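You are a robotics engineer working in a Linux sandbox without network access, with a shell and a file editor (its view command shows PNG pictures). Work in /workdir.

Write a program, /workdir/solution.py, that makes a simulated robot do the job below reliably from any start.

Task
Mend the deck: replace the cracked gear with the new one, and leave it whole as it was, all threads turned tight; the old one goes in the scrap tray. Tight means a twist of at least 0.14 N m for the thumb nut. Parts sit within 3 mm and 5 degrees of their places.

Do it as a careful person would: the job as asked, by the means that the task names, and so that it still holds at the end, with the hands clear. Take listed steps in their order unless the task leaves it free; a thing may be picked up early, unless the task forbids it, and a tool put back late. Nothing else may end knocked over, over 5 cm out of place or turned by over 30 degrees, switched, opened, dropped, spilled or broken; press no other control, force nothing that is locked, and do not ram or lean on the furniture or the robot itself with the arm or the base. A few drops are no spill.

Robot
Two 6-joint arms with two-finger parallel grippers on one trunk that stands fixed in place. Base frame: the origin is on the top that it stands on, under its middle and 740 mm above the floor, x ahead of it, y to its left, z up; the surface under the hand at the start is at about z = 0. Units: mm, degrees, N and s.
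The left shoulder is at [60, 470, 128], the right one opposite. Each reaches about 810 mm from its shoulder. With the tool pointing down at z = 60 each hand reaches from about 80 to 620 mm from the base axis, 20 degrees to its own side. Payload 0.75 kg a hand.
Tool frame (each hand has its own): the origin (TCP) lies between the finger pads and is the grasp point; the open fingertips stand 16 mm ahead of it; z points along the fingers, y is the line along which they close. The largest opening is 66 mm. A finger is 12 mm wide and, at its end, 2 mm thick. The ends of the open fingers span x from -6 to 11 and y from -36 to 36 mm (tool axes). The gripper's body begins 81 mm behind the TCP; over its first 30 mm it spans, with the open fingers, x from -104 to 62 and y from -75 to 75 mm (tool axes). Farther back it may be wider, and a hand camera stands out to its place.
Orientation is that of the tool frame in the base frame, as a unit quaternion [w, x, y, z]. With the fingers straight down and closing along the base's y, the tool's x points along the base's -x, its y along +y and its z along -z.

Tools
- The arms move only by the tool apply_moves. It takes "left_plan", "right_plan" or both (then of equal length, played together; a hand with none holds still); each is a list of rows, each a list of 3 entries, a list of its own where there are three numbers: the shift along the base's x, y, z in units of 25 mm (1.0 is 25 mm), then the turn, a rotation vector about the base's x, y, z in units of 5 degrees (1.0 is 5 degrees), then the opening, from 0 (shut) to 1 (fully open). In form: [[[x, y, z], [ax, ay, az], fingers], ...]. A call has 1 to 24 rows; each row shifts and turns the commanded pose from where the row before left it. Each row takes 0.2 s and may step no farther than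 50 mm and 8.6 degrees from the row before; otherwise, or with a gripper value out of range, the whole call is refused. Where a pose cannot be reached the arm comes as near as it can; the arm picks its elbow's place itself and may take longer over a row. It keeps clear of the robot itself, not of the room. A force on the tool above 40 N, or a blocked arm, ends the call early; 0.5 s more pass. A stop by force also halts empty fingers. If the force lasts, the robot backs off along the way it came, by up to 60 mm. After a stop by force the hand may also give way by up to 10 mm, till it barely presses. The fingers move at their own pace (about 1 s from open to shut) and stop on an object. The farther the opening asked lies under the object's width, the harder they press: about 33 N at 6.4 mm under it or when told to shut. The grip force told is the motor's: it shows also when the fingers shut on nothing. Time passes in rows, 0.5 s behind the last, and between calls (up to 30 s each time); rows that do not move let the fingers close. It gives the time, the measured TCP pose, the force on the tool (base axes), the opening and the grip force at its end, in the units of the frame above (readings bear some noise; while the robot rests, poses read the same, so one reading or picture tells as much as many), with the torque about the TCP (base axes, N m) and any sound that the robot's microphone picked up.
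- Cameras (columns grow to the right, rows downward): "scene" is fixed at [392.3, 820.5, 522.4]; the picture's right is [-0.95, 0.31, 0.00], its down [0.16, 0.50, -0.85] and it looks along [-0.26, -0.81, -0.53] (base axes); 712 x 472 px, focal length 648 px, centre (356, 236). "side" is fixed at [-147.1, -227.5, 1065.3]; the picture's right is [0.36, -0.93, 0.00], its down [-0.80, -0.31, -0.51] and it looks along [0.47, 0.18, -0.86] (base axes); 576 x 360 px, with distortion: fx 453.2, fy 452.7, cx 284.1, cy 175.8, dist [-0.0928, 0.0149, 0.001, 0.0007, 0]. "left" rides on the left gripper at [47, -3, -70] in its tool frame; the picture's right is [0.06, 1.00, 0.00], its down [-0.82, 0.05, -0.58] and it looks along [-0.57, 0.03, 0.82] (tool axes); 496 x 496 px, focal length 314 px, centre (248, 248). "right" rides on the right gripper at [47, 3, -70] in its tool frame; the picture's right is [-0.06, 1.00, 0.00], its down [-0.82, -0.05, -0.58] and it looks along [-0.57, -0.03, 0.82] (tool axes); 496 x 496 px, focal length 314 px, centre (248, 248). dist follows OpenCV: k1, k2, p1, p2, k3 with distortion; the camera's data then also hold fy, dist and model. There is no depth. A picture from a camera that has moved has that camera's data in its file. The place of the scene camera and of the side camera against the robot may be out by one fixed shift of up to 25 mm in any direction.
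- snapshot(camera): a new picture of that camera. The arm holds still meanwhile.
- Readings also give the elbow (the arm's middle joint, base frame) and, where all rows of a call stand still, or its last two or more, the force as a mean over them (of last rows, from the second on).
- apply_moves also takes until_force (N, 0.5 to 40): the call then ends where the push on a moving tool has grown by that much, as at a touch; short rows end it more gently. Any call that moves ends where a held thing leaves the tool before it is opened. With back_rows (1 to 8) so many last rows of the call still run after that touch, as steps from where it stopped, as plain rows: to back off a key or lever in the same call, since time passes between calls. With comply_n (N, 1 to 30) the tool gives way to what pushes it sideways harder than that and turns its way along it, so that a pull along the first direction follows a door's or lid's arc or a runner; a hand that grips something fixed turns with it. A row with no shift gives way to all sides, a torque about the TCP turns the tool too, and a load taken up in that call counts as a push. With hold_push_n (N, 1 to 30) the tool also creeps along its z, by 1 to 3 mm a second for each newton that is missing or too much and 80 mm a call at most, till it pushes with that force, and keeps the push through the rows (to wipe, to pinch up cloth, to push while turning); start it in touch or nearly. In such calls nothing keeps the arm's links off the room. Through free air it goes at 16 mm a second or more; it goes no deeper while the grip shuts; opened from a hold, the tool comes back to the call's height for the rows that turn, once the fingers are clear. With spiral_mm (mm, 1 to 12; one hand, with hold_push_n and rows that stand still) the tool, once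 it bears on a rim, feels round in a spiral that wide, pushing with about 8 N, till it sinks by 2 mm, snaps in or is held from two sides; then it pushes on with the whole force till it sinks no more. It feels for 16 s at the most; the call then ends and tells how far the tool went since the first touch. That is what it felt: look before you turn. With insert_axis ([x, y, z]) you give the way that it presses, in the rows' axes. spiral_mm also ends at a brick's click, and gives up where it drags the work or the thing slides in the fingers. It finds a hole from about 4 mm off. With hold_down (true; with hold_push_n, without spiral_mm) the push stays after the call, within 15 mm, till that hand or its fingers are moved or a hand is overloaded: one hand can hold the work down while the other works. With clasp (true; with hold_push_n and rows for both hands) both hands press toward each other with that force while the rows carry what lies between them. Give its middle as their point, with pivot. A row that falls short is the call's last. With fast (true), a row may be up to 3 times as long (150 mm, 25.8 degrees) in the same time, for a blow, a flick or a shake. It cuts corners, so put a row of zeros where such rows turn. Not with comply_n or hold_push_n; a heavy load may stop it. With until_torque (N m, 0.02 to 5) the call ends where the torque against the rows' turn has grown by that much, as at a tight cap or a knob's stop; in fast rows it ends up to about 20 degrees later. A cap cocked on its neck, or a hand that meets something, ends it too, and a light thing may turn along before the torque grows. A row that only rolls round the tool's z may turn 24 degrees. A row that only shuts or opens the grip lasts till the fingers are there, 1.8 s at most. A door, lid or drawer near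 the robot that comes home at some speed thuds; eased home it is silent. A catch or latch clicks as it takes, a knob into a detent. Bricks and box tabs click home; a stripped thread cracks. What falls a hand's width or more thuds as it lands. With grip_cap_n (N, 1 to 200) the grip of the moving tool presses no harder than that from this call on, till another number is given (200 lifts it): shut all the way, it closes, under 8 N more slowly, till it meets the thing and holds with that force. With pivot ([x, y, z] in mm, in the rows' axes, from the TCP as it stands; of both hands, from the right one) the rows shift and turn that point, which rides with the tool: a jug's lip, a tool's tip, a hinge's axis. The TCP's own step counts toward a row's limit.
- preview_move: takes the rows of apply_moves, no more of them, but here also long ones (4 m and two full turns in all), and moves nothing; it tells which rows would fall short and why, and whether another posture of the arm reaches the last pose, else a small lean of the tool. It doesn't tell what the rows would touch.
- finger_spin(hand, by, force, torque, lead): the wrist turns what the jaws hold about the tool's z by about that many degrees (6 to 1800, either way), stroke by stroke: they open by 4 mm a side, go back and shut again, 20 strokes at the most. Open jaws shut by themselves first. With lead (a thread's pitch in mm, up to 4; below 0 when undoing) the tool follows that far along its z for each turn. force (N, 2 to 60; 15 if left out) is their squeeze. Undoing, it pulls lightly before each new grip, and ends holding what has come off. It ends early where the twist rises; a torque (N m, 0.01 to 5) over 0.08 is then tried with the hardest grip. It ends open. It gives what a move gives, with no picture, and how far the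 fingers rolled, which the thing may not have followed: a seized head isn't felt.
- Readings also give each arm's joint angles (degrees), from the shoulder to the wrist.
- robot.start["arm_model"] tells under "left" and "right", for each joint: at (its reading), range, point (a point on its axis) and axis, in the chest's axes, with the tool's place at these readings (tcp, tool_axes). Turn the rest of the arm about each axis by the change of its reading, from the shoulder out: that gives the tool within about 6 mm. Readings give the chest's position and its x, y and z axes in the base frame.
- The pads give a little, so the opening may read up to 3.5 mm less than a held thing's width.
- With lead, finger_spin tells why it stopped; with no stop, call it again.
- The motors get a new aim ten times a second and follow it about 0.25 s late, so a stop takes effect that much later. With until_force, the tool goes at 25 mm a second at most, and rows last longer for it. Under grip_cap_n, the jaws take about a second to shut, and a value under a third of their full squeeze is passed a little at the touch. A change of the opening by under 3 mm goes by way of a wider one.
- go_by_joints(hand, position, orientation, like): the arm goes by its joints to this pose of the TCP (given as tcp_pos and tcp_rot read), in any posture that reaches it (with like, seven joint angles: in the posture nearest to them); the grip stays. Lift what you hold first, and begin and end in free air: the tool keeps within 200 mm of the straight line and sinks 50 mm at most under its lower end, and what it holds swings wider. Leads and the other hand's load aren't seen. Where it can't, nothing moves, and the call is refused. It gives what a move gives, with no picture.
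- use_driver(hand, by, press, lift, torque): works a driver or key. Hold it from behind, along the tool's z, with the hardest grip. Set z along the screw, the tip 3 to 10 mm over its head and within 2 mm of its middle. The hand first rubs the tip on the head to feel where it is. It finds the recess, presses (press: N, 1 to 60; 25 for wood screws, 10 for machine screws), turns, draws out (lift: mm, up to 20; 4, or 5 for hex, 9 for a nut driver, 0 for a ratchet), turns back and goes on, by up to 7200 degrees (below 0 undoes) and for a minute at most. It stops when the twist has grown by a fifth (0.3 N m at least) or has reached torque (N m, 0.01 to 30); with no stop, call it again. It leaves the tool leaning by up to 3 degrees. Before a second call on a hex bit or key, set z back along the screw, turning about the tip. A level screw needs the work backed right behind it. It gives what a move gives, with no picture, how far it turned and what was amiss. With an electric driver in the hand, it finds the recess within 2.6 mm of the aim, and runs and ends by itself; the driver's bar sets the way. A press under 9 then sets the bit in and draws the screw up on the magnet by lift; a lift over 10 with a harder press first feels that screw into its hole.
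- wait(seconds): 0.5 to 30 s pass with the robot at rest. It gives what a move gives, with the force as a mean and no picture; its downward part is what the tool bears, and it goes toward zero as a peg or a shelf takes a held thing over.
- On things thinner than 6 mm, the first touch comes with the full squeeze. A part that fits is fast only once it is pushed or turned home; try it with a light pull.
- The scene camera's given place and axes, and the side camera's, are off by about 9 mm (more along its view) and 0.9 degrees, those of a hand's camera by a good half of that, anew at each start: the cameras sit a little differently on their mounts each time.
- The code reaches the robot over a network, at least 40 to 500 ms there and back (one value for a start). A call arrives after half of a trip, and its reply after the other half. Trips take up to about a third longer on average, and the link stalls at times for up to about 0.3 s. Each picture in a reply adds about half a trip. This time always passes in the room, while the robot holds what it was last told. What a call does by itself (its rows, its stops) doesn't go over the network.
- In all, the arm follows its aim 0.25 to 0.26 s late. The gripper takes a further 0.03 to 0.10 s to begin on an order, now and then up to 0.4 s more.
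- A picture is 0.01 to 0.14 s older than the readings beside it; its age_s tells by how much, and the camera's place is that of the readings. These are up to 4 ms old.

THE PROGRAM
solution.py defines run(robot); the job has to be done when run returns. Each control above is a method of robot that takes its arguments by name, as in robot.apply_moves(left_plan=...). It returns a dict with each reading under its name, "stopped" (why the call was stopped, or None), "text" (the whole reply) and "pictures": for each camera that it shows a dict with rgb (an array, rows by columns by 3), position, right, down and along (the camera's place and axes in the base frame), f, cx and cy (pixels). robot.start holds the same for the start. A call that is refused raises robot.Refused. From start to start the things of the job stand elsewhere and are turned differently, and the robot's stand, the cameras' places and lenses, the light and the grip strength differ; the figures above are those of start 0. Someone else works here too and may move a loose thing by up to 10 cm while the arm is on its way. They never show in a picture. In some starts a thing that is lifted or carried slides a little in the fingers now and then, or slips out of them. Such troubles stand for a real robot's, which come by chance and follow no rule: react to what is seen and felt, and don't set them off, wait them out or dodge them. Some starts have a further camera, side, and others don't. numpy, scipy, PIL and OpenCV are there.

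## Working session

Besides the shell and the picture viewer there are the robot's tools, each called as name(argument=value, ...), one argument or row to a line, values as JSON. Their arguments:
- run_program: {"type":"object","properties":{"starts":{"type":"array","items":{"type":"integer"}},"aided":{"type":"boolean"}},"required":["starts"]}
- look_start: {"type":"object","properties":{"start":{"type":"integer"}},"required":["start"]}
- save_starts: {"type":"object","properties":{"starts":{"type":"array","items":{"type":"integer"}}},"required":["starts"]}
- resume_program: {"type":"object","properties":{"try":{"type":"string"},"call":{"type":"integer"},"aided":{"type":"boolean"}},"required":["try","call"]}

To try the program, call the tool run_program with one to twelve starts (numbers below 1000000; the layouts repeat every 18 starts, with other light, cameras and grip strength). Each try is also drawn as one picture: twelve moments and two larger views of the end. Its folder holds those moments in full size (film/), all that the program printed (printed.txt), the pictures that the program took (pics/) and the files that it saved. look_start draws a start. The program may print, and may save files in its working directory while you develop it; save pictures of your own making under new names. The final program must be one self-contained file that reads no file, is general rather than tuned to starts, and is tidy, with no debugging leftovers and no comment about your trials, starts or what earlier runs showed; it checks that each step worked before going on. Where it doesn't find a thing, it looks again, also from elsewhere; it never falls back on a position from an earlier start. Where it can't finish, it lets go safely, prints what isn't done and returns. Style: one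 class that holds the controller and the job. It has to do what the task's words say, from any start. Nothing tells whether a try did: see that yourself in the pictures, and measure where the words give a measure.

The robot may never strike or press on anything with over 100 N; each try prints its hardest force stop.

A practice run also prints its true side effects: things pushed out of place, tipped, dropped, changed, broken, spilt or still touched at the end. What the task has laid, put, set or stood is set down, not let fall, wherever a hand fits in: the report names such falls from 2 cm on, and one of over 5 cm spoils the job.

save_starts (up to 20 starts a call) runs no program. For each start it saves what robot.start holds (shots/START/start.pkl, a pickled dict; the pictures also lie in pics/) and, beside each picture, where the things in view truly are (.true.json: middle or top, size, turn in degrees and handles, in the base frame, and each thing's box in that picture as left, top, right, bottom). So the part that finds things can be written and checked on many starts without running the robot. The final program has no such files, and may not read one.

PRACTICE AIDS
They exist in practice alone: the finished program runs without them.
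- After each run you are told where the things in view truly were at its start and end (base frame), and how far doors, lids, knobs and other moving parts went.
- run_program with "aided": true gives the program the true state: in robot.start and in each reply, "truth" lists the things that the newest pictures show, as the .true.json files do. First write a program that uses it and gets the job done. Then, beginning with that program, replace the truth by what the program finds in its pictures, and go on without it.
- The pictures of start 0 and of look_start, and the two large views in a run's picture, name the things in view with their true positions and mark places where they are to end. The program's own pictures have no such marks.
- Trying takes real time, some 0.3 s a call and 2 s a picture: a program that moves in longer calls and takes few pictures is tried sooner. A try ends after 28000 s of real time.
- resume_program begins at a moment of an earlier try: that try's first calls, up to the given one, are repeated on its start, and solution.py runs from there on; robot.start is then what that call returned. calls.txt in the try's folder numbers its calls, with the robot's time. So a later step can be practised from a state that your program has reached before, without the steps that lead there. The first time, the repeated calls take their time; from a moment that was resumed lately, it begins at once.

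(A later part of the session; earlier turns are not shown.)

```bash
cd /workdir && cat p3_vision.py p5_see.py
```

```text
# ---------------------------------------------------------------- fitting shapes to pictures

def camera_pose(picture):
    axes = np.array([picture["right"], picture["down"], picture["along"]]).T
    return pose(Rotation.from_matrix(axes).as_matrix(), picture["position"])


def make_view(picture):
    rgb = picture["rgb"]
    return SimpleNamespace(image=cv2.GaussianBlur(rgb.astype(np.float32), (0, 0), 0.7), f=picture["f"],
                           centre=np.array([picture["cx"], picture["cy"]]) - 0.5)


def project(view, points):
    seen = apply(inv(view.camera), points)
    return seen[..., :2] / np.maximum(seen[..., 2:], 1) * view.f + view.centre


def sample(image, pixels):
    pixels = pixels.astype(np.float32)
    return cv2.remap(image, pixels[..., 0], pixels[..., 1], cv2.INTER_LINEAR, borderMode=cv2.BORDER_REPLICATE)


def in_sight(view, pixels):
    size = np.array(view.hidden.shape[::-1])
    at = np.clip(pixels.round().astype(int), 0, size - 1)
    return ((pixels > 3) & (pixels < size - 4)).all(-1) & ~view.hidden[at[..., 1], at[..., 0]]


def hidden_by(solid, eye, points):
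    """Which points lie behind this prism as seen from the eye."""
    planes = np.vstack([np.c_[solid.normal, 0 * solid.offset], [[0, 0, 1], [0, 0, -1]]])
    room = np.r_[solid.offset + 1, solid.z1, -solid.z0] - planes @ eye
    run = (points - eye) @ planes.T
    t = room / np.where(run == 0, 1e-9, run)
    return np.where(run < 0, t, 0).max(1) < np.minimum(np.where(run >= 0, t, 1).min(1), 0.998)


def edge_rows(points, along, tone, length, weight=1.0, teeth=0.0, owner=0):
    """Samples of edges: rows of point, tangent, tone, length, weight, depth of teeth and the prism's number."""
    rows = np.zeros((len(points), 13))
    rows[:, :3], rows[:, 3:3 + along.shape[-1]], rows[:, 6:9], rows[:, 9], rows[:, 10:] = points, along, tone, length, (weight, teeth, owner)
    return rows


def shape_edges(shape, eye):
    """The samples of a shape's edges that the eye sees."""
    rows = []
    for k, solid in enumerate(shape):
        faces, (rim, crease, foot) = solid.normal @ eye[:2] > solid.offset, solid.tones
        above, below = eye[2] > solid.z1, eye[2] < solid.z0
        for tone, chosen, z in ((rim, faces != above, solid.z1), (crease, faces & above, solid.z1),
                                (foot, faces != below, solid.z0), (crease, faces & below, solid.z0)):
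            if tone is not None:
                rows.append(edge_rows(np.c_[solid.middle, 0 * faces + z][chosen], solid.along[chosen], tone, solid.length[chosen],
                                      solid.weight, solid.teeth, k))
        if foot is not None and solid.opaque:
            for corner in solid.corners[faces != np.roll(faces, 1)]:
                heights = np.arange(solid.z0 + 1.5, solid.z1 - 1, 2.5)
                rows.append(edge_rows([(*corner, z) for z in heights], UP[:3], ANY, 2.5, solid.weight, solid.teeth / 2, k))
    rows = np.vstack(rows)
    for k, solid in enumerate(shape):
        if solid.opaque:
            rows = rows[(rows[:, 12] == k) | ~hidden_by(solid, eye, rows[:, :3])]
    return rows


def finger_edges(opening):
    rows = []
    for side in (1, -1):
        for a, b, count in FINGER_EDGES:
            a, b = ((np.array(end) + [0, opening / 2, 0]) * [1, side, 1] for end in (a, b))
            rows.append(edge_rows(np.linspace(a, b, count + 2)[1:-1], side * (b - a) / norm(b - a), DARK, 1.0))
    return np.vstack(rows)


def edge_slope(change, tone):
    return np.where(tone.any(-1), (change * tone).sum(-1), 0.7 * norm(change, axis=-1))


def find_edges(view, T, rows, reach):
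    """Seek each sample's edge across its course, up to reach pixels away.

    Gives rows of the sample's point, the plane in which its edge lies (scaled to pixels),
    the edge's strength, the sample's weight and the half depth of its teeth in pixels.
    """
    pixels = project(view, apply(T, rows[:, :3]))
    along = 10 * (project(view, apply(T, rows[:, :3] + 0.1 * rows[:, 3:6])) - pixels)
    zoom = view.f / apply(inv(view.camera) @ T, rows[:, :3])[:, 2]
    scale = norm(along, axis=1)
    seen = in_sight(view, pixels) & (scale > 0.3 * zoom) & (zoom > 0)
    if not seen.any():
        return np.zeros((0, 10))
    rows, pixels, along, zoom, scale = rows[seen], pixels[seen], along[seen] / scale[seen, None], zoom[seen], scale[seen]
    across, rough = np.c_[-along[:, 1], along[:, 0]], zoom * rows[:, 11] / 2
    steps = np.arange(-reach - 0.5, reach + 0.51, 0.5)
    line = pixels[:, None] + steps[:, None] * across[:, None]
    spread = (np.clip(0.4 * scale * rows[:, 9], 0.5, 5)[:, None] * along)[:, None]
    width = (np.maximum(rough, 0.5)[:, None] * across)[:, None]
    change = sum(sample(view.image, line + k * spread - width) - sample(view.image, line + k * spread + width)
                 for k in (-1, -0.5, 0, 0.5, 1)) / 5
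    slope = edge_slope(change, rows[:, None, 6:9])
    before, here, after, steps = slope[:, :-2], slope[:, 1:-1], slope[:, 2:], steps[1:-1]
    peak = (here >= before) & (here > after) & (here > 2)
    score = peak * np.sqrt(np.abs(here)) * np.exp(-(steps / reach) ** 2)
    best = np.arange(len(rows)), score.argmax(1)
    bend = np.minimum(before[best] - 2 * here[best] + after[best], -1e-6)
    offset = steps[best[1]] + np.clip(0.25 * (before[best] - after[best]) / bend, -0.5, 0.5)
    normal = zoom[:, None] * np.c_[across, -(((pixels - view.centre) * across).sum(1) + offset) / view.f] @ view.camera[:3, :3].T
    strength = rows[:, 10] * peak[best] * np.clip(here[best] / 10, 0, 1)
    return np.c_[rows[:, :3], normal, normal @ view.camera[:3, 3], strength, rows[:, 10], rough]


def contrast(view, rows, poses, blur):
    """How clearly the blurred picture shows these edges under each of many poses, from 0 to 1."""
    image = cv2.GaussianBlur(view.image, (0, 0), blur)
    pixels, ahead = (project(view, points @ poses[:, :3, :3].transpose(0, 2, 1) + poses[:, None, :3, 3])
                     for points in (rows[:, :3], rows[:, :3] + rows[:, 3:6]))
    across = (ahead - pixels)[..., ::-1] * [-blur, blur] / np.maximum(norm(ahead - pixels, axis=2, keepdims=True), 1e-3)
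    slope = edge_slope(sample(image, pixels - across) - sample(image, pixels + across), rows[:, 6:9])
    weight = in_sight(view, pixels) * rows[:, 10]
    return (slope / (np.abs(slope) + 20) * weight).sum(1) / np.maximum(weight.sum(1), rows[:, 10].sum() / 3)


def fit(views, T, edges, reaches, spread):
    """Fit a pose to the pictures, starting from T.

    edges gives the samples for an eye; spread is how far the pose may turn and shift in its own axes.
    """
    start, prior = T, np.diag(1 / np.square(spread, dtype=float))
    for reach in reaches:
        marks = np.vstack([find_edges(view, T, edges(apply(inv(T), view.camera[:3, 3])), reach) for view in views])
        if len(marks) < 8:
            return SimpleNamespace(pose=start, quality=0.0, count=0, error=np.asarray(spread, float))
        points, normal, (offset, strength, weight, rough) = marks[:, :3], marks[:, 3:6], marks[:, 6:].T
        tolerance = np.maximum(max(0.4, reach / 4), rough / 4)
        for _ in range(4):
            miss = (apply(T, points) * normal).sum(1) - offset
            pull = normal @ T[:3, :3]
            J = np.c_[np.radians(np.cross(points, pull)), pull]
            trust = strength / (1 + (miss / tolerance) ** 2) ** 2 / tolerance ** 2
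            away = inv(start) @ T
            stiffness = J.T @ (J * trust[:, None]) + prior
            T = T @ nudge(-np.linalg.solve(stiffness, J.T @ (trust * miss) + prior @ np.r_[rotvec(away), away[:3, 3]]))
    count = strength[np.abs(miss) < np.maximum(1, rough / 2)].sum()
    return SimpleNamespace(pose=T, quality=count / weight.sum(), count=count, error=np.sqrt(np.diag(inv(stiffness))))


def fit_shape(views, T, shape, reaches, spread):
    return fit(views, T, lambda eye: shape_edges(shape, eye), reaches, spread)


def finger_shadow(view, tool):
    """The pixels that the fingers cover."""
    mask = np.zeros(view.image.shape[:2], np.uint8)
    for side in (1, -1):
        outline = (np.array(FINGER_OUTLINE) + [0, view.opening / 2, 0]) * [1, side, 1]
        cv2.fillPoly(mask, [project(view, apply(tool, outline)).round().astype(np.int32)], 1)
    return cv2.dilate(mask, np.ones((7, 7), np.uint8)) > 0


def corners_of(solid):
    return np.vstack([np.c_[solid.corners, np.full(len(solid.corners), z)] for z in (solid.z0, solid.z1)])


def shape_shadow(view, T, shape, margin):
    """The pixels that a shape covers, and so many more round them."""
    mask = np.zeros(view.image.shape[:2], np.uint8)
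    for solid in shape:
        cv2.fillConvexPoly(mask, cv2.convexHull(project(view, apply(T, corners_of(solid))).round().astype(np.int32)), 1)
    return cv2.dilate(mask, np.ones((2 * margin + 1, 2 * margin + 1), np.uint8)) > 0


def outside(solid, yaw, points):
    """How far these points of a level plane lie outside a prism that is turned by yaw."""
    return (points @ (solid.normal @ rot([0, 0, yaw])[:2, :2].T).T - solid.offset).max(-1)


def square_grid(reach, step):
    return np.dstack(np.meshgrid(*[np.arange(-int(reach / step), int(reach / step) + 1) * step] * 2, indexing="ij"))


def share(mask, zone):
    """For each cell, the share of a zone around it that lies in the mask."""
    return cv2.filter2D(mask.astype(np.float32), -1, (zone / zone.sum()).astype(np.float32), borderType=cv2.BORDER_CONSTANT)


def chroma(image):
    return np.log((image[..., ::2] + 4) / (image[..., 1:2] + 4))


def from_above(view, xs, ys, z):
    """The picture laid on a level plane (rows along x, columns along y), and where it shows that plane."""
    points = np.dstack([*np.meshgrid(xs, ys, indexing="ij"), np.full((len(xs), len(ys)), z)])
    pixels = project(view, points)
    return sample(view.image, pixels), in_sight(view, pixels) & ((points - view.camera[:3, 3]) @ view.camera[:3, 2] > 20)


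def clearance(free):
    """For each cell of a map, how many mm it lies from the nearest one that isn't free."""
    return cv2.distanceTransform(np.pad(free, 1).astype(np.uint8), cv2.DIST_L2, 5)[1:-1, 1:-1] * CELL

    # ------------------------------------------------------------ seeing

    def look(self):
        """A picture of the hand's camera, with the joint angles and the camera's true pose."""
        picture = self.robot.snapshot(camera=self.side)["pictures"][self.side]
        view = make_view(picture)
        self.q = view.q = inverse(self.chain, camera_pose(picture) @ inv(self.given_mount), self.q)
        view.opening = float(self.read("gripper_width"))
        self.place_view(view)
        return view

    def place_view(self, view):
        tool = forward(self.chain, view.q + self.offsets)[0]
        view.camera = tool @ self.mount
        view.hidden = view.fingers = finger_shadow(view, tool)
        if self.held:
            view.hidden = view.fingers | shape_shadow(view, tool @ self.in_hand, self.held.shape, 6)

    def measure_mount(self, view):
        """Fit the fingers' outline; gives the camera's pose on the hand and the fit's quality."""
        view = changed(view, camera=np.eye(4), hidden=np.zeros_like(view.hidden))
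        rows = finger_edges(view.opening)
        rows[:, :3], rows[:, 3:6] = apply(inv(self.given_mount), rows[:, :3]), rows[:, 3:6] @ self.given_mount[:3, :3]
        guesses = shifts(range(-12, 13), range(-12, 13), range(-26, 27, 2))
        found = fit([view], guesses[contrast(view, rows, guesses, 3).argmax()], lambda eye: rows, (8, 6, 3, 2), (0.4, 0.4, 0.4, 4, 4, 8))
        return self.given_mount @ inv(found.pose), found.quality

    def learn_mat(self, views):
        tints = np.vstack([chroma(view.image)[~view.hidden & (view.image[..., 1] > 50)][::7] for view in views])
        self.mat = np.median(tints[(tints[:, 0] < -0.12) & (tints[:, 1] < 0)], axis=0)

    def is_mat(self, image):
        return (norm(chroma(image) - self.mat, axis=-1) < 0.11) & (image[..., 1] > 30)

    def has_tint(self, image, tint):
        tints = chroma(image) - self.mat
        return ((tints > tint[0]) & (tints < tint[1])).all(-1)

    def map_bench(self, view):
        """Which cells of the map this picture shows, and which of them as bare mat."""
        image, seen = from_above(view, MAP_X, MAP_Y, 0)
        return seen, seen & self.is_mat(image)

    def note_bench(self, view, around):
        """Bring the map up to date near a place."""
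        seen, mat = self.map_bench(view)
        self.clear = np.where(seen & (norm(MAP - around[:2, 3], axis=2) < 80), mat, self.clear)

    def deck_shape(self):
        return DECK + [solid for part in self.parts if part.fitted for solid in moved(part.shape, part.seat[0, 3], part.seat[2, 3])]

    def seek_deck(self, view):
        """Search a whole picture for the deck; the best fit, or None."""
        xs, ys = (view.camera[k, 3] + np.arange(-450, 451, 3.0) for k in (0, 1))
        image, seen = from_above(view, xs, ys, PLATE_Z)
        mat = self.is_mat(image) & seen
        if mat.sum() < 500:
            return None
        dark = seen & (image.max(2) < 0.65 * np.median(image[mat][:, 1]))
        matness, darkness = (seen * (2.0 * mask - 1) for mask in (mat, dark))
        grid, guesses = square_grid(135, 3.0), []
        for yaw in range(0, 360, 8):
            x, y = grid @ unit(yaw)[:2], grid @ unit(yaw + 90)[:2]
            out = np.maximum(np.abs(x) - 85, np.abs(y - 14) - 62)
            reels, bare = np.hypot(np.abs(x) - 21, y - 30) < 15, (out < -8) & (y < -22)
            score = (share(matness, (out > 8) & (out < 24)) - share(matness, out < -3)
                     + (share(darkness, reels) - share(darkness, bare)) / 2)
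            i, j = np.unravel_index(score.argmax(), score.shape)
            guesses.append((score[i, j], standing([xs[i], ys[j], 0], yaw)))
        best = max((fit_shape([view], guess, self.deck_shape(), (16, 12, 8, 6, 4, 3, 2, 2), (4, 4, 8, 15, 15, 15))
                    for _, guess in sorted(guesses, key=lambda guess: -guess[0])[:5]), key=lambda found: found.quality)
        return best if best.quality > 0.6 and best.count > 100 else None

    def fit_deck(self, view, slack=1.0):
        """Fit the deck near its last place; slack widens how far its tilt and height may differ."""
        best = None
        for reaches, turn, slide in (((4, 3, 2, 2), 0.5, 2), ((12, 8, 5, 3, 2, 2), 2, 6), ((30, 20, 12, 8, 5, 3, 2, 2), 4, 12)):
            found = fit_shape([view], self.deck, self.deck_shape(), reaches, (0.1 * slack, 0.1 * slack, turn, slide, slide, 0.25 * slack))
            if best is None or found.quality > best.quality:
                best = found
            if best.quality > 0.8:
                break
        return best

    def calibrate(self, sightings, mount):
        """Find the joints' offsets and the camera's tilt that best explain these fits of the deck."""
        first = sightings[0][1].pose
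        middle = shift(z=45)
        spread = np.r_[0.01, 1.5, 1.5, 2.5, 2.5, 2.5, 0.3, 0.3, 0.3, 0.2, 0.2, 0.3]
        about_tips = inv(mount) @ shift(z=10)

        def unpack(v):
            deck = standing([*(first[:2, 3] + v[12:14]), 0], heading(first[:3, 0]) + v[14])
            return v[:6], mount @ about_tips @ nudge(v[6:12]) @ inv(about_tips), deck

        def misses(v):
            offsets, camera, deck = unpack(v)
            rows = [gap(deck @ middle, forward(self.chain, view.q + offsets)[0] @ camera @ inv(view.camera) @ found.pose @ middle)
                    / np.hypot(np.roll(found.error, 3) * 2, np.repeat([0.3, 0.15], 3)) for view, found in sightings]
            return np.r_[np.ravel(rows), v[:12] / spread]

        solved = minimise(misses, np.zeros(15))
        self.offsets, self.mount, self.deck = unpack(solved)
        return np.sqrt(np.mean(misses(solved) ** 2))

    def spots(self, view, part, near=None, reach=380):
        """Where a picture shows something of a part's tint and size on the mat: scores and rough poses, the best first."""
        body = part.shape[0]
        size = norm(body.middle, axis=1).max()
        cell = float(np.clip(size / 10, 1.5 if reach < 200 else 2.0, 2.5 if part is self.bridge else 4.0))
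        xs, ys = ((view.camera if near is None else near)[k, 3] + np.arange(-reach, reach, cell) for k in (0, 1))
        image, seen = from_above(changed(view, hidden=view.hidden | shape_shadow(view, self.deck, DECK[:2], 1)), xs, ys, body.z1)
        seen &= np.hypot(xs[:, None] - view.camera[0, 3], ys - view.camera[1, 3]) < 1.4 * view.camera[2, 3]
        like, mat = seen & self.has_tint(image, part.tint), seen & self.is_mat(image)
        grid, spots = square_grid(size + 12, cell), []
        for yaw in (0,) if part.round else range(0, 180, 6):
            out = outside(body, yaw, grid)
            within, around = out < -1, (out > 3) & (out < 11)
            seen_within, seen_around = (np.maximum(share(seen, zone), 0.6) for zone in (within, around))
            score = share(like, within) / seen_within * share(mat, around) / seen_around * (1 - share(like, around) / seen_around)
            for _ in range(4 if part.round else 1):
                i, j = np.unravel_index(score.argmax(), score.shape)
                spots.append((score[i, j], standing([xs[i], ys[j], 0], yaw)))
                score[np.hypot(xs[:, None] - xs[i], ys - ys[j]) < 20] = 0
        return sorted((spot for spot in spots if spot[0] > 0.3 and not self.is_other(part, spot[1])), key=lambda spot: -spot[0])

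    def seek_part(self, view, part, near=None, reach=380):
        """Search a picture for a thing that stands upright on the mat; the best fit, or None."""
        best = None
        for score, guess in self.spots(view, part, near, reach)[:3]:
            found = fit_shape([view], guess, part.shape, (8, 5, 3, 2), (0.2, 0.2, 5, 4, 4, 2))
            found.match = score * found.quality
            if score > 0.4 and found.quality > 0.7 and (not best or found.match > best.match):
                best = found
        return best

    def is_other(self, part, T):
        """Whether a like thing is known to lie at this place."""
        return any(other is not part and other.name == part.name and other.pose is not None and not other.fitted
                   and norm(other.pose[:2, 3] - T[:2, 3]) < 15 for other in self.parts)

    def locate(self, views, part, guess, spread):
        """Fit a thing near a guess; its pose, or None."""
        for reaches in ((4, 3, 2, 2), (10, 6, 4, 3, 2), (20, 14, 8, 5, 3, 2)):
            found = fit_shape(views, guess, part.shape, reaches, spread)
            if found.quality > 0.55 and found.count > 8:
                return found.pose
        return None

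    def track_deck(self, view):
        """The deck's pose in this picture, which also becomes its known place; None if it isn't there."""
        found = self.fit_deck(view)
        if found.quality < 0.5 or found.count < 25:
            return None
        self.deck = level(found.pose, 0)
        return found.pose

    def see_held(self, view):
        """Measure how the held part sits in the fingers, where it may slide and swing. False if it isn't seen there."""
        view, pads = changed(view, camera=self.mount, hidden=view.fingers), shift(z=self.held.grip_z - TIP_AHEAD + 4)
        shape, last = moved(self.held.shape, 0, -pads[2, 3]), self.in_hand @ pads
        rows = shape_edges(shape, apply(inv(last), self.mount[:3, 3]))

        def guess(xs, swing):
            poses = shifts(xs, [0], np.arange(-5, 10, 0.5 if len(xs) == 1 else 2)) @ last @ pose(rot([0, swing, 0]))
            scores = contrast(view, rows, poses, 1.5)
            return scores.max(), poses[scores.argmax()]

        # Teeth tell little of a gear's distance, so a gear is first taken to have slid straight down.
        best = fit_shape([view], guess([0], 0)[1], shape, (4, 3, 2, 2), (0.3, 2, 0.5, 0.06 if self.held.shape is GEAR else 2, 0.3, 3))
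        if best.quality < 0.8:
            for _, start in sorted((guess(np.arange(-8, 8.1, 0.8), swing) for swing in range(-28, 29, 4)), key=lambda g: -g[0])[:4]:
                found = fit_shape([view], start, shape, (6, 4, 3, 2, 2), (0.5, 3, 0.5, 2, 0.3, 1))
                if found.quality > max(best.quality + 0.15, 0.65):
                    best = found
        if best.quality > 0.45:
            self.in_hand = best.pose @ inv(pads)
        return best.quality > 0.45
```

```bash
cd /workdir && cat explib.py exp13.py build.sh dbg.py devlib.py; ls runs | tail -15
```

```text
import sys,time,pickle,glob,functools,traceback; sys.path.insert(0,'/workdir')
from devlib import Logged
LOG=open('trace.txt','w')
def log(*a): print(*a,file=LOG,flush=True)
def save(j,name):
    j.reading=j.robot.wait(seconds=0.5)
    n=j.robot.count+getattr(j,'base_calls',0)
    pickle.dump({**{k:v for k,v in vars(j).items() if k!='robot'},'base_calls':n},open(f'state_{name}.pkl','wb')); log('== checkpoint',name,'call',n,'t %.0f'%j.reading['time'])
def restore(robot,run):
    now=robot.wait(seconds=0.5)
    for f in sorted(glob.glob(f'/workdir/runs/{run}*/state_*.pkl')):
        d=pickle.load(open(f,'rb')); r=d['reading']
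        if 0<now['time']-r['time']<3.0 and norm(np.subtract(r['left_tcp_pos'],now['left_tcp_pos']))<3: break
    else: raise SystemExit('no state')
    j=DeckRepair(robot); new={p.name:p for p in j.parts}; vars(j).update(d); log('restored',f)
    for p in j.parts:
        for k,v in vars(new[p.name]).items():
            if k in ('shape','tint','grip_z','width') or k not in vars(p): setattr(p,k,v)
    return j
def rep(j,tag,goal=None):
    r=j.reading; log(tag,'t%.0f'%r['time'],'tool',j.tool[:3,3],'' if goal is None else gap(goal,j.tool),'F',r['left_wrist_force'],r['left_wrist_torque'],'w',r['left_gripper_width'],r['left_grasp_force'],r['stopped'] or '')
def tr(j,*names):
    log('   truth',[(t['name'],t.get('centre'),t['yaw'],t['tilt']) for t in j.robot.last_truth if t['name'] in names])
def six(T): return np.r_[T[:3,3],rotvec(T)]
def _s(x):
    if isinstance(x,np.ndarray): return str(six(x) if x.shape==(4,4) and x[2,2]>0 else np.r_[x[:3,3],yaw_and_lean(x)[0]] if x.shape==(4,4) else x)
    if isinstance(x,SimpleNamespace): return getattr(x,'name',None) or ('q%.2f n%d'%(x.quality,x.count) if hasattr(x,'quality') else 'view')
    if isinstance(x,(list,tuple)): return '[%d]'%len(x)
    return '%.2f'%x if isinstance(x,float) else str(x)
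def _wrap(name,extra=None):
    f=getattr(DeckRepair,name)
    @functools.wraps(f)
    def g(j,*a,**k):
        c=j.robot.count
        try: r=f(j,*a,**k)
        except RuntimeError as e: log('%4d t%.0f'%(j.robot.count+getattr(j,'base_calls',0),j.reading['time']),name,*map(_s,a),'RAISED',e); raise
        log('%4d t%.0f'%(j.robot.count+getattr(j,'base_calls',0),j.reading['time']),name,*map(_s,a),'->',_s(r),'' if extra is None else extra(j,a,r,j.robot.count-c)); return r
    setattr(DeckRepair,name,g)
_st=lambda j:'F%s Tz%s w%s'%(j.reading[j.side+'_wrist_force'],j.reading[j.side+'_wrist_torque'][2],j.reading[j.side+'_gripper_width'])
_wrap('settle',lambda j,a,r,n:'n%d miss %s'%(n,gap(j.tool,a[0])))
_wrap('follow',lambda j,a,r,n:'to %s miss %s %s'%(_s(a[0][-1]),gap(j.tool,a[0][-1]),_st(j)))
_wrap('fit_deck',lambda j,a,r,n:gap(j.deck@shift(z=60),r.pose@shift(z=60)))
_wrap('see_held',lambda j,a,r,n:six(FLIP@j.in_hand))
_wrap('stroke',lambda j,a,r,n:str(j.tool[:3,3])+_st(j))
_wrap('spots',lambda j,a,r,n:['%.2f'%x[0] for x in r[:3]])
_wrap('step',lambda j,a,r,n:str(j.tool[:3,3])+(' foot %.2f '%j.foot_z if j.held else ' ')+_st(j))
_wrap('on_seat',lambda j,a,r,n:[(t['name'],t['centre'],t['yaw'],t['tilt']) for t in j.robot.last_truth if a[0].name.split()[-1] in t['name']])
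_wrap('set_fingers',lambda j,a,r,n:str(j.tool[:3,3])+_st(j)+' g%s'%j.reading['left_grasp_force'])
for _n in ('locate','seek_part','seek_deck','calibrate','free_place','hand_over','can_reach','take_out','insert','pick_up','find_deck','release'): _wrap(_n)
_call=DeckRepair.call
def call(j,control,**k):
    r=_call(j,control,**k)
    x=[l for l in r['text'].split('\n') if not l.startswith(('stops so far','right','chest','left_','time','left joints','truth'))]
    if r['stopped'] or x: log('   !!',r['stopped'],x)
    return r
DeckRepair.call=call

_attempt=DeckRepair.attempt
def attempt(j,step,*a):
    try: _attempt(j,step,*a)
    except RuntimeError: save(j,'fail'); raise
    j.done=getattr(j,'done',0)+1; save(j,'s%02d'%j.done)
DeckRepair.attempt=attempt
_recover=DeckRepair.recover
def recover(j):
    j.troubles=getattr(j,'troubles',0)+1; save(j,'t%02d'%j.troubles); _recover(j)
    log('   truth',[(t['name'],t['centre'],t['yaw'],t['tilt']) for t in j.robot.last_truth if t['name'] in ('thumb nut','gear','gear bridge','cracked gear','tape deck')])
DeckRepair.recover=recover
def run(robot):
    DeckRepair(Logged(robot)).run()
#!/bin/bash
# build.sh [exp.py] : src.py = program; solution.py = program (+ experiment)
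cd /workdir; cat p1_geom.py p2_models.py p3_vision.py p4_arm.py p5_see.py p6_job.py > src.py
if [ -n "$1" ]; then cat src.py explib.py $1 > solution.py; else cp src.py solution.py; fi
python3 -m py_compile solution.py
import src,pickle,glob,re; from src import *; from replay import *
def state(run,name):
    R,j,V=views(run,src); vars(j).update(pickle.load(open(sorted(glob.glob(f'/workdir/runs/{run}*/state_{name}.pkl'))[0],'rb')))
    for p in j.parts: p.shape={'thumb nut':NUT,'bridge':BRIDGE,'cracked gear':GEAR,'new gear':GEAR,'scrap tray':TRAY}[p.name]
    return R,j,{v.i:v for v in V}
def overlay(v,M,shape,im=None,k=2):
    if im is None: im=cv2.resize((255*(v.image.clip(0,255)/255)**.8).astype(np.uint8)[...,::-1],None,fx=k,fy=k,interpolation=cv2.INTER_CUBIC)
    m=find_edges(v,M,shape_edges(shape,apply(inv(M),v.camera[:3,3])),2); P=apply(M,m[:,:3]); px=project(v,P); miss=(P*m[:,3:6]).sum(1)-m[:,6]
    for p,e,ww,ro in zip(px,miss,m[:,7]/m[:,8],m[:,9]): ok=abs(e)<max(1,ro/2); cv2.circle(im,tuple(((p+.5)*k-.5).round().astype(int)),2 if k>1.5 else 1,(0,255,0) if ok and ww>.5 else (0,255,255) if ok and ww>0 else (0,0,255),-1)
    return im
def grid(ims,cols,scale=1,out='/tmp/m.png'):
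    while len(ims)%cols: ims.append(ims[0]*0)
    im=np.vstack([np.hstack(ims[i:i+cols]) for i in range(0,len(ims),cols)]); cv2.imwrite(out,cv2.resize(im,None,fx=scale,fy=scale,interpolation=cv2.INTER_AREA))
import numpy as np, time, pickle
from scipy.spatial.transform import Rotation as Rot
np.set_printoptions(precision=2,suppress=True,linewidth=200)
def q2R(q): return Rot.from_quat([q[1],q[2],q[3],q[0]]).as_matrix()
def down(yaw,pitch=0):
    return Rot.from_euler('z',yaw,degrees=True).as_matrix()@Rot.from_euler('y',pitch,degrees=True).as_matrix()@np.diag([-1.,1,-1])
class Arm:
    def __init__(s,robot,side):
        s.robot=robot; s.side=side; r=s.r=robot.start
        s.p=np.array(r[side+'_tcp_pos']); s.R=q2R(r[side+'_tcp_rot']); s.g=r[side+'_gripper_width']/66 if r[side+'_gripper_width']<65 else 1.0
    def rep(s,tag=''):
        r=s.r;a=s.side
        e=Rot.from_matrix(q2R(r[a+'_tcp_rot'])@s.R.T).as_rotvec(degrees=True)
        print(tag,a[0],'t',r['time'],'cmd',np.round(s.p,1),'err',np.round(np.array(r[a+'_tcp_pos'])-s.p,1),np.round(e,1),'F',r[a+'_wrist_force'],r[a+'_wrist_torque'],'w',r[a+'_gripper_width'],r[a+'_grasp_force'],r['stopped'])
    def go(s,p=None,R=None,g=None,step=25,tail=0,quiet=False,**kw):
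        if g is not None: s.g=g
        p=s.p if p is None else np.array(p,float); R=s.R if R is None else R
        d=p-s.p; w=Rot.from_matrix(R@s.R.T).as_rotvec(degrees=True)
        n=int(max(1,np.ceil(np.linalg.norm(d)/step),np.ceil(np.linalg.norm(w)/8)))
        rows=[[list(d/n/25),list(w/n/5),s.g]]*n+[[[0,0,0],[0,0,0],s.g]]*tail
        for i in range(0,len(rows),24):
            s.r=s.robot.apply_moves(**{s.side+'_plan':rows[i:i+24]},**kw)
            if s.r['stopped']: break
        s.p=p; s.R=R
        if not quiet: s.rep()
        return s.r
    def snap(s):
        return s.robot.snapshot(camera=s.side)

class Logged:
    """records calls and replies to log.pkl"""
    def __init__(s,robot):
        s._r=robot; s.start=robot.start; s.Refused=robot.Refused; s.log=[]; s.count=0; s.last_truth=[]; s.f=open('log.pkl','wb'); s._add('start',{},robot.start)
    def _add(s,n,kw,r):
        import cv2
        r=dict(r); r['pictures']={c:dict(p,rgb=cv2.imencode('.png',p['rgb'])[1]) for c,p in (r.get('pictures') or {}).items()}
        pickle.dump((n,kw,r),s.f); s.f.flush()
    def note(s,**kw): s._add('note',kw,{})
    def __getattr__(s,n):
        f=getattr(s._r,n)
        def g(**kw):
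            s.count+=1; r=f(**kw); s._add(n,kw,r); s.last_truth=r.get('truth') or s.last_truth; return r
        return g
def load(run,pics=True):
    import cv2,glob
    d=sorted(glob.glob(f"/workdir/runs/{run}*"))[0]; out=[]
    with open(d+'/log.pkl','rb') as f:
        while True:
            try: e=pickle.load(f)
            except EOFError: break
            if pics:
                for p in e[2]['pictures'].values(): p['rgb']=cv2.imdecode(p['rgb'],1)
            out.append(e)
    return out
class Kin:
    def __init__(s,start,side):
        m=start['arm_model'][side]; k=[0,1,3,4,5,6]; c=np.array(start['chest position'])
        s.at=np.array(m['at'])[k]; s.pt=np.array(m['point'])[k]+c; s.ax=np.array(m['axis'])[k]; s.ax/=np.linalg.norm(s.ax,axis=1)[:,None]
        s.tcp=np.array(m['tcp'])+c; s.R0=Rot.from_matrix(np.array(m['tool_axes']).T).as_matrix()
    def fk(s,q,jac=False):
        R=np.eye(3); t=np.zeros(3); A=[];P=[]
        for j in range(6):
            A.append(R@s.ax[j]); P.append(R@s.pt[j]+t)
            Rj=Rot.from_rotvec(s.ax[j]*np.radians(q[j]-s.at[j])).as_matrix()
            t=t+R@(s.pt[j]-Rj@s.pt[j]); R=R@Rj
        p=R@s.tcp+t
        if jac:
            A=np.array(A); return p,R@s.R0,np.vstack([np.cross(A,p-np.array(P)).T*np.pi/180,A.T])
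        return p,R@s.R0
    def ik(s,p,R,q):
        q=np.array(q,float)
        for i in range(30):
            a,B,J=s.fk(q,True); e=np.r_[p-a,Rot.from_matrix(R@B.T).as_rotvec(degrees=True)]
            if np.abs(e).max()<1e-4: break
            d=np.linalg.solve(J.T@J+1e-6*np.eye(6),J.T@e); q+=d*min(1,20/np.abs(d).max())
        return q
def joints(r,side): return np.array(r[side+'_joint angles'])[[0,1,3,4,5,6]]
020_start6
021_start0
021_start1
021_start10
021_start14
021_start7
022_start18
022_start19
022_start20
022_start21
022_start22
022_start23
022_start24
022_start25
022_start26
```

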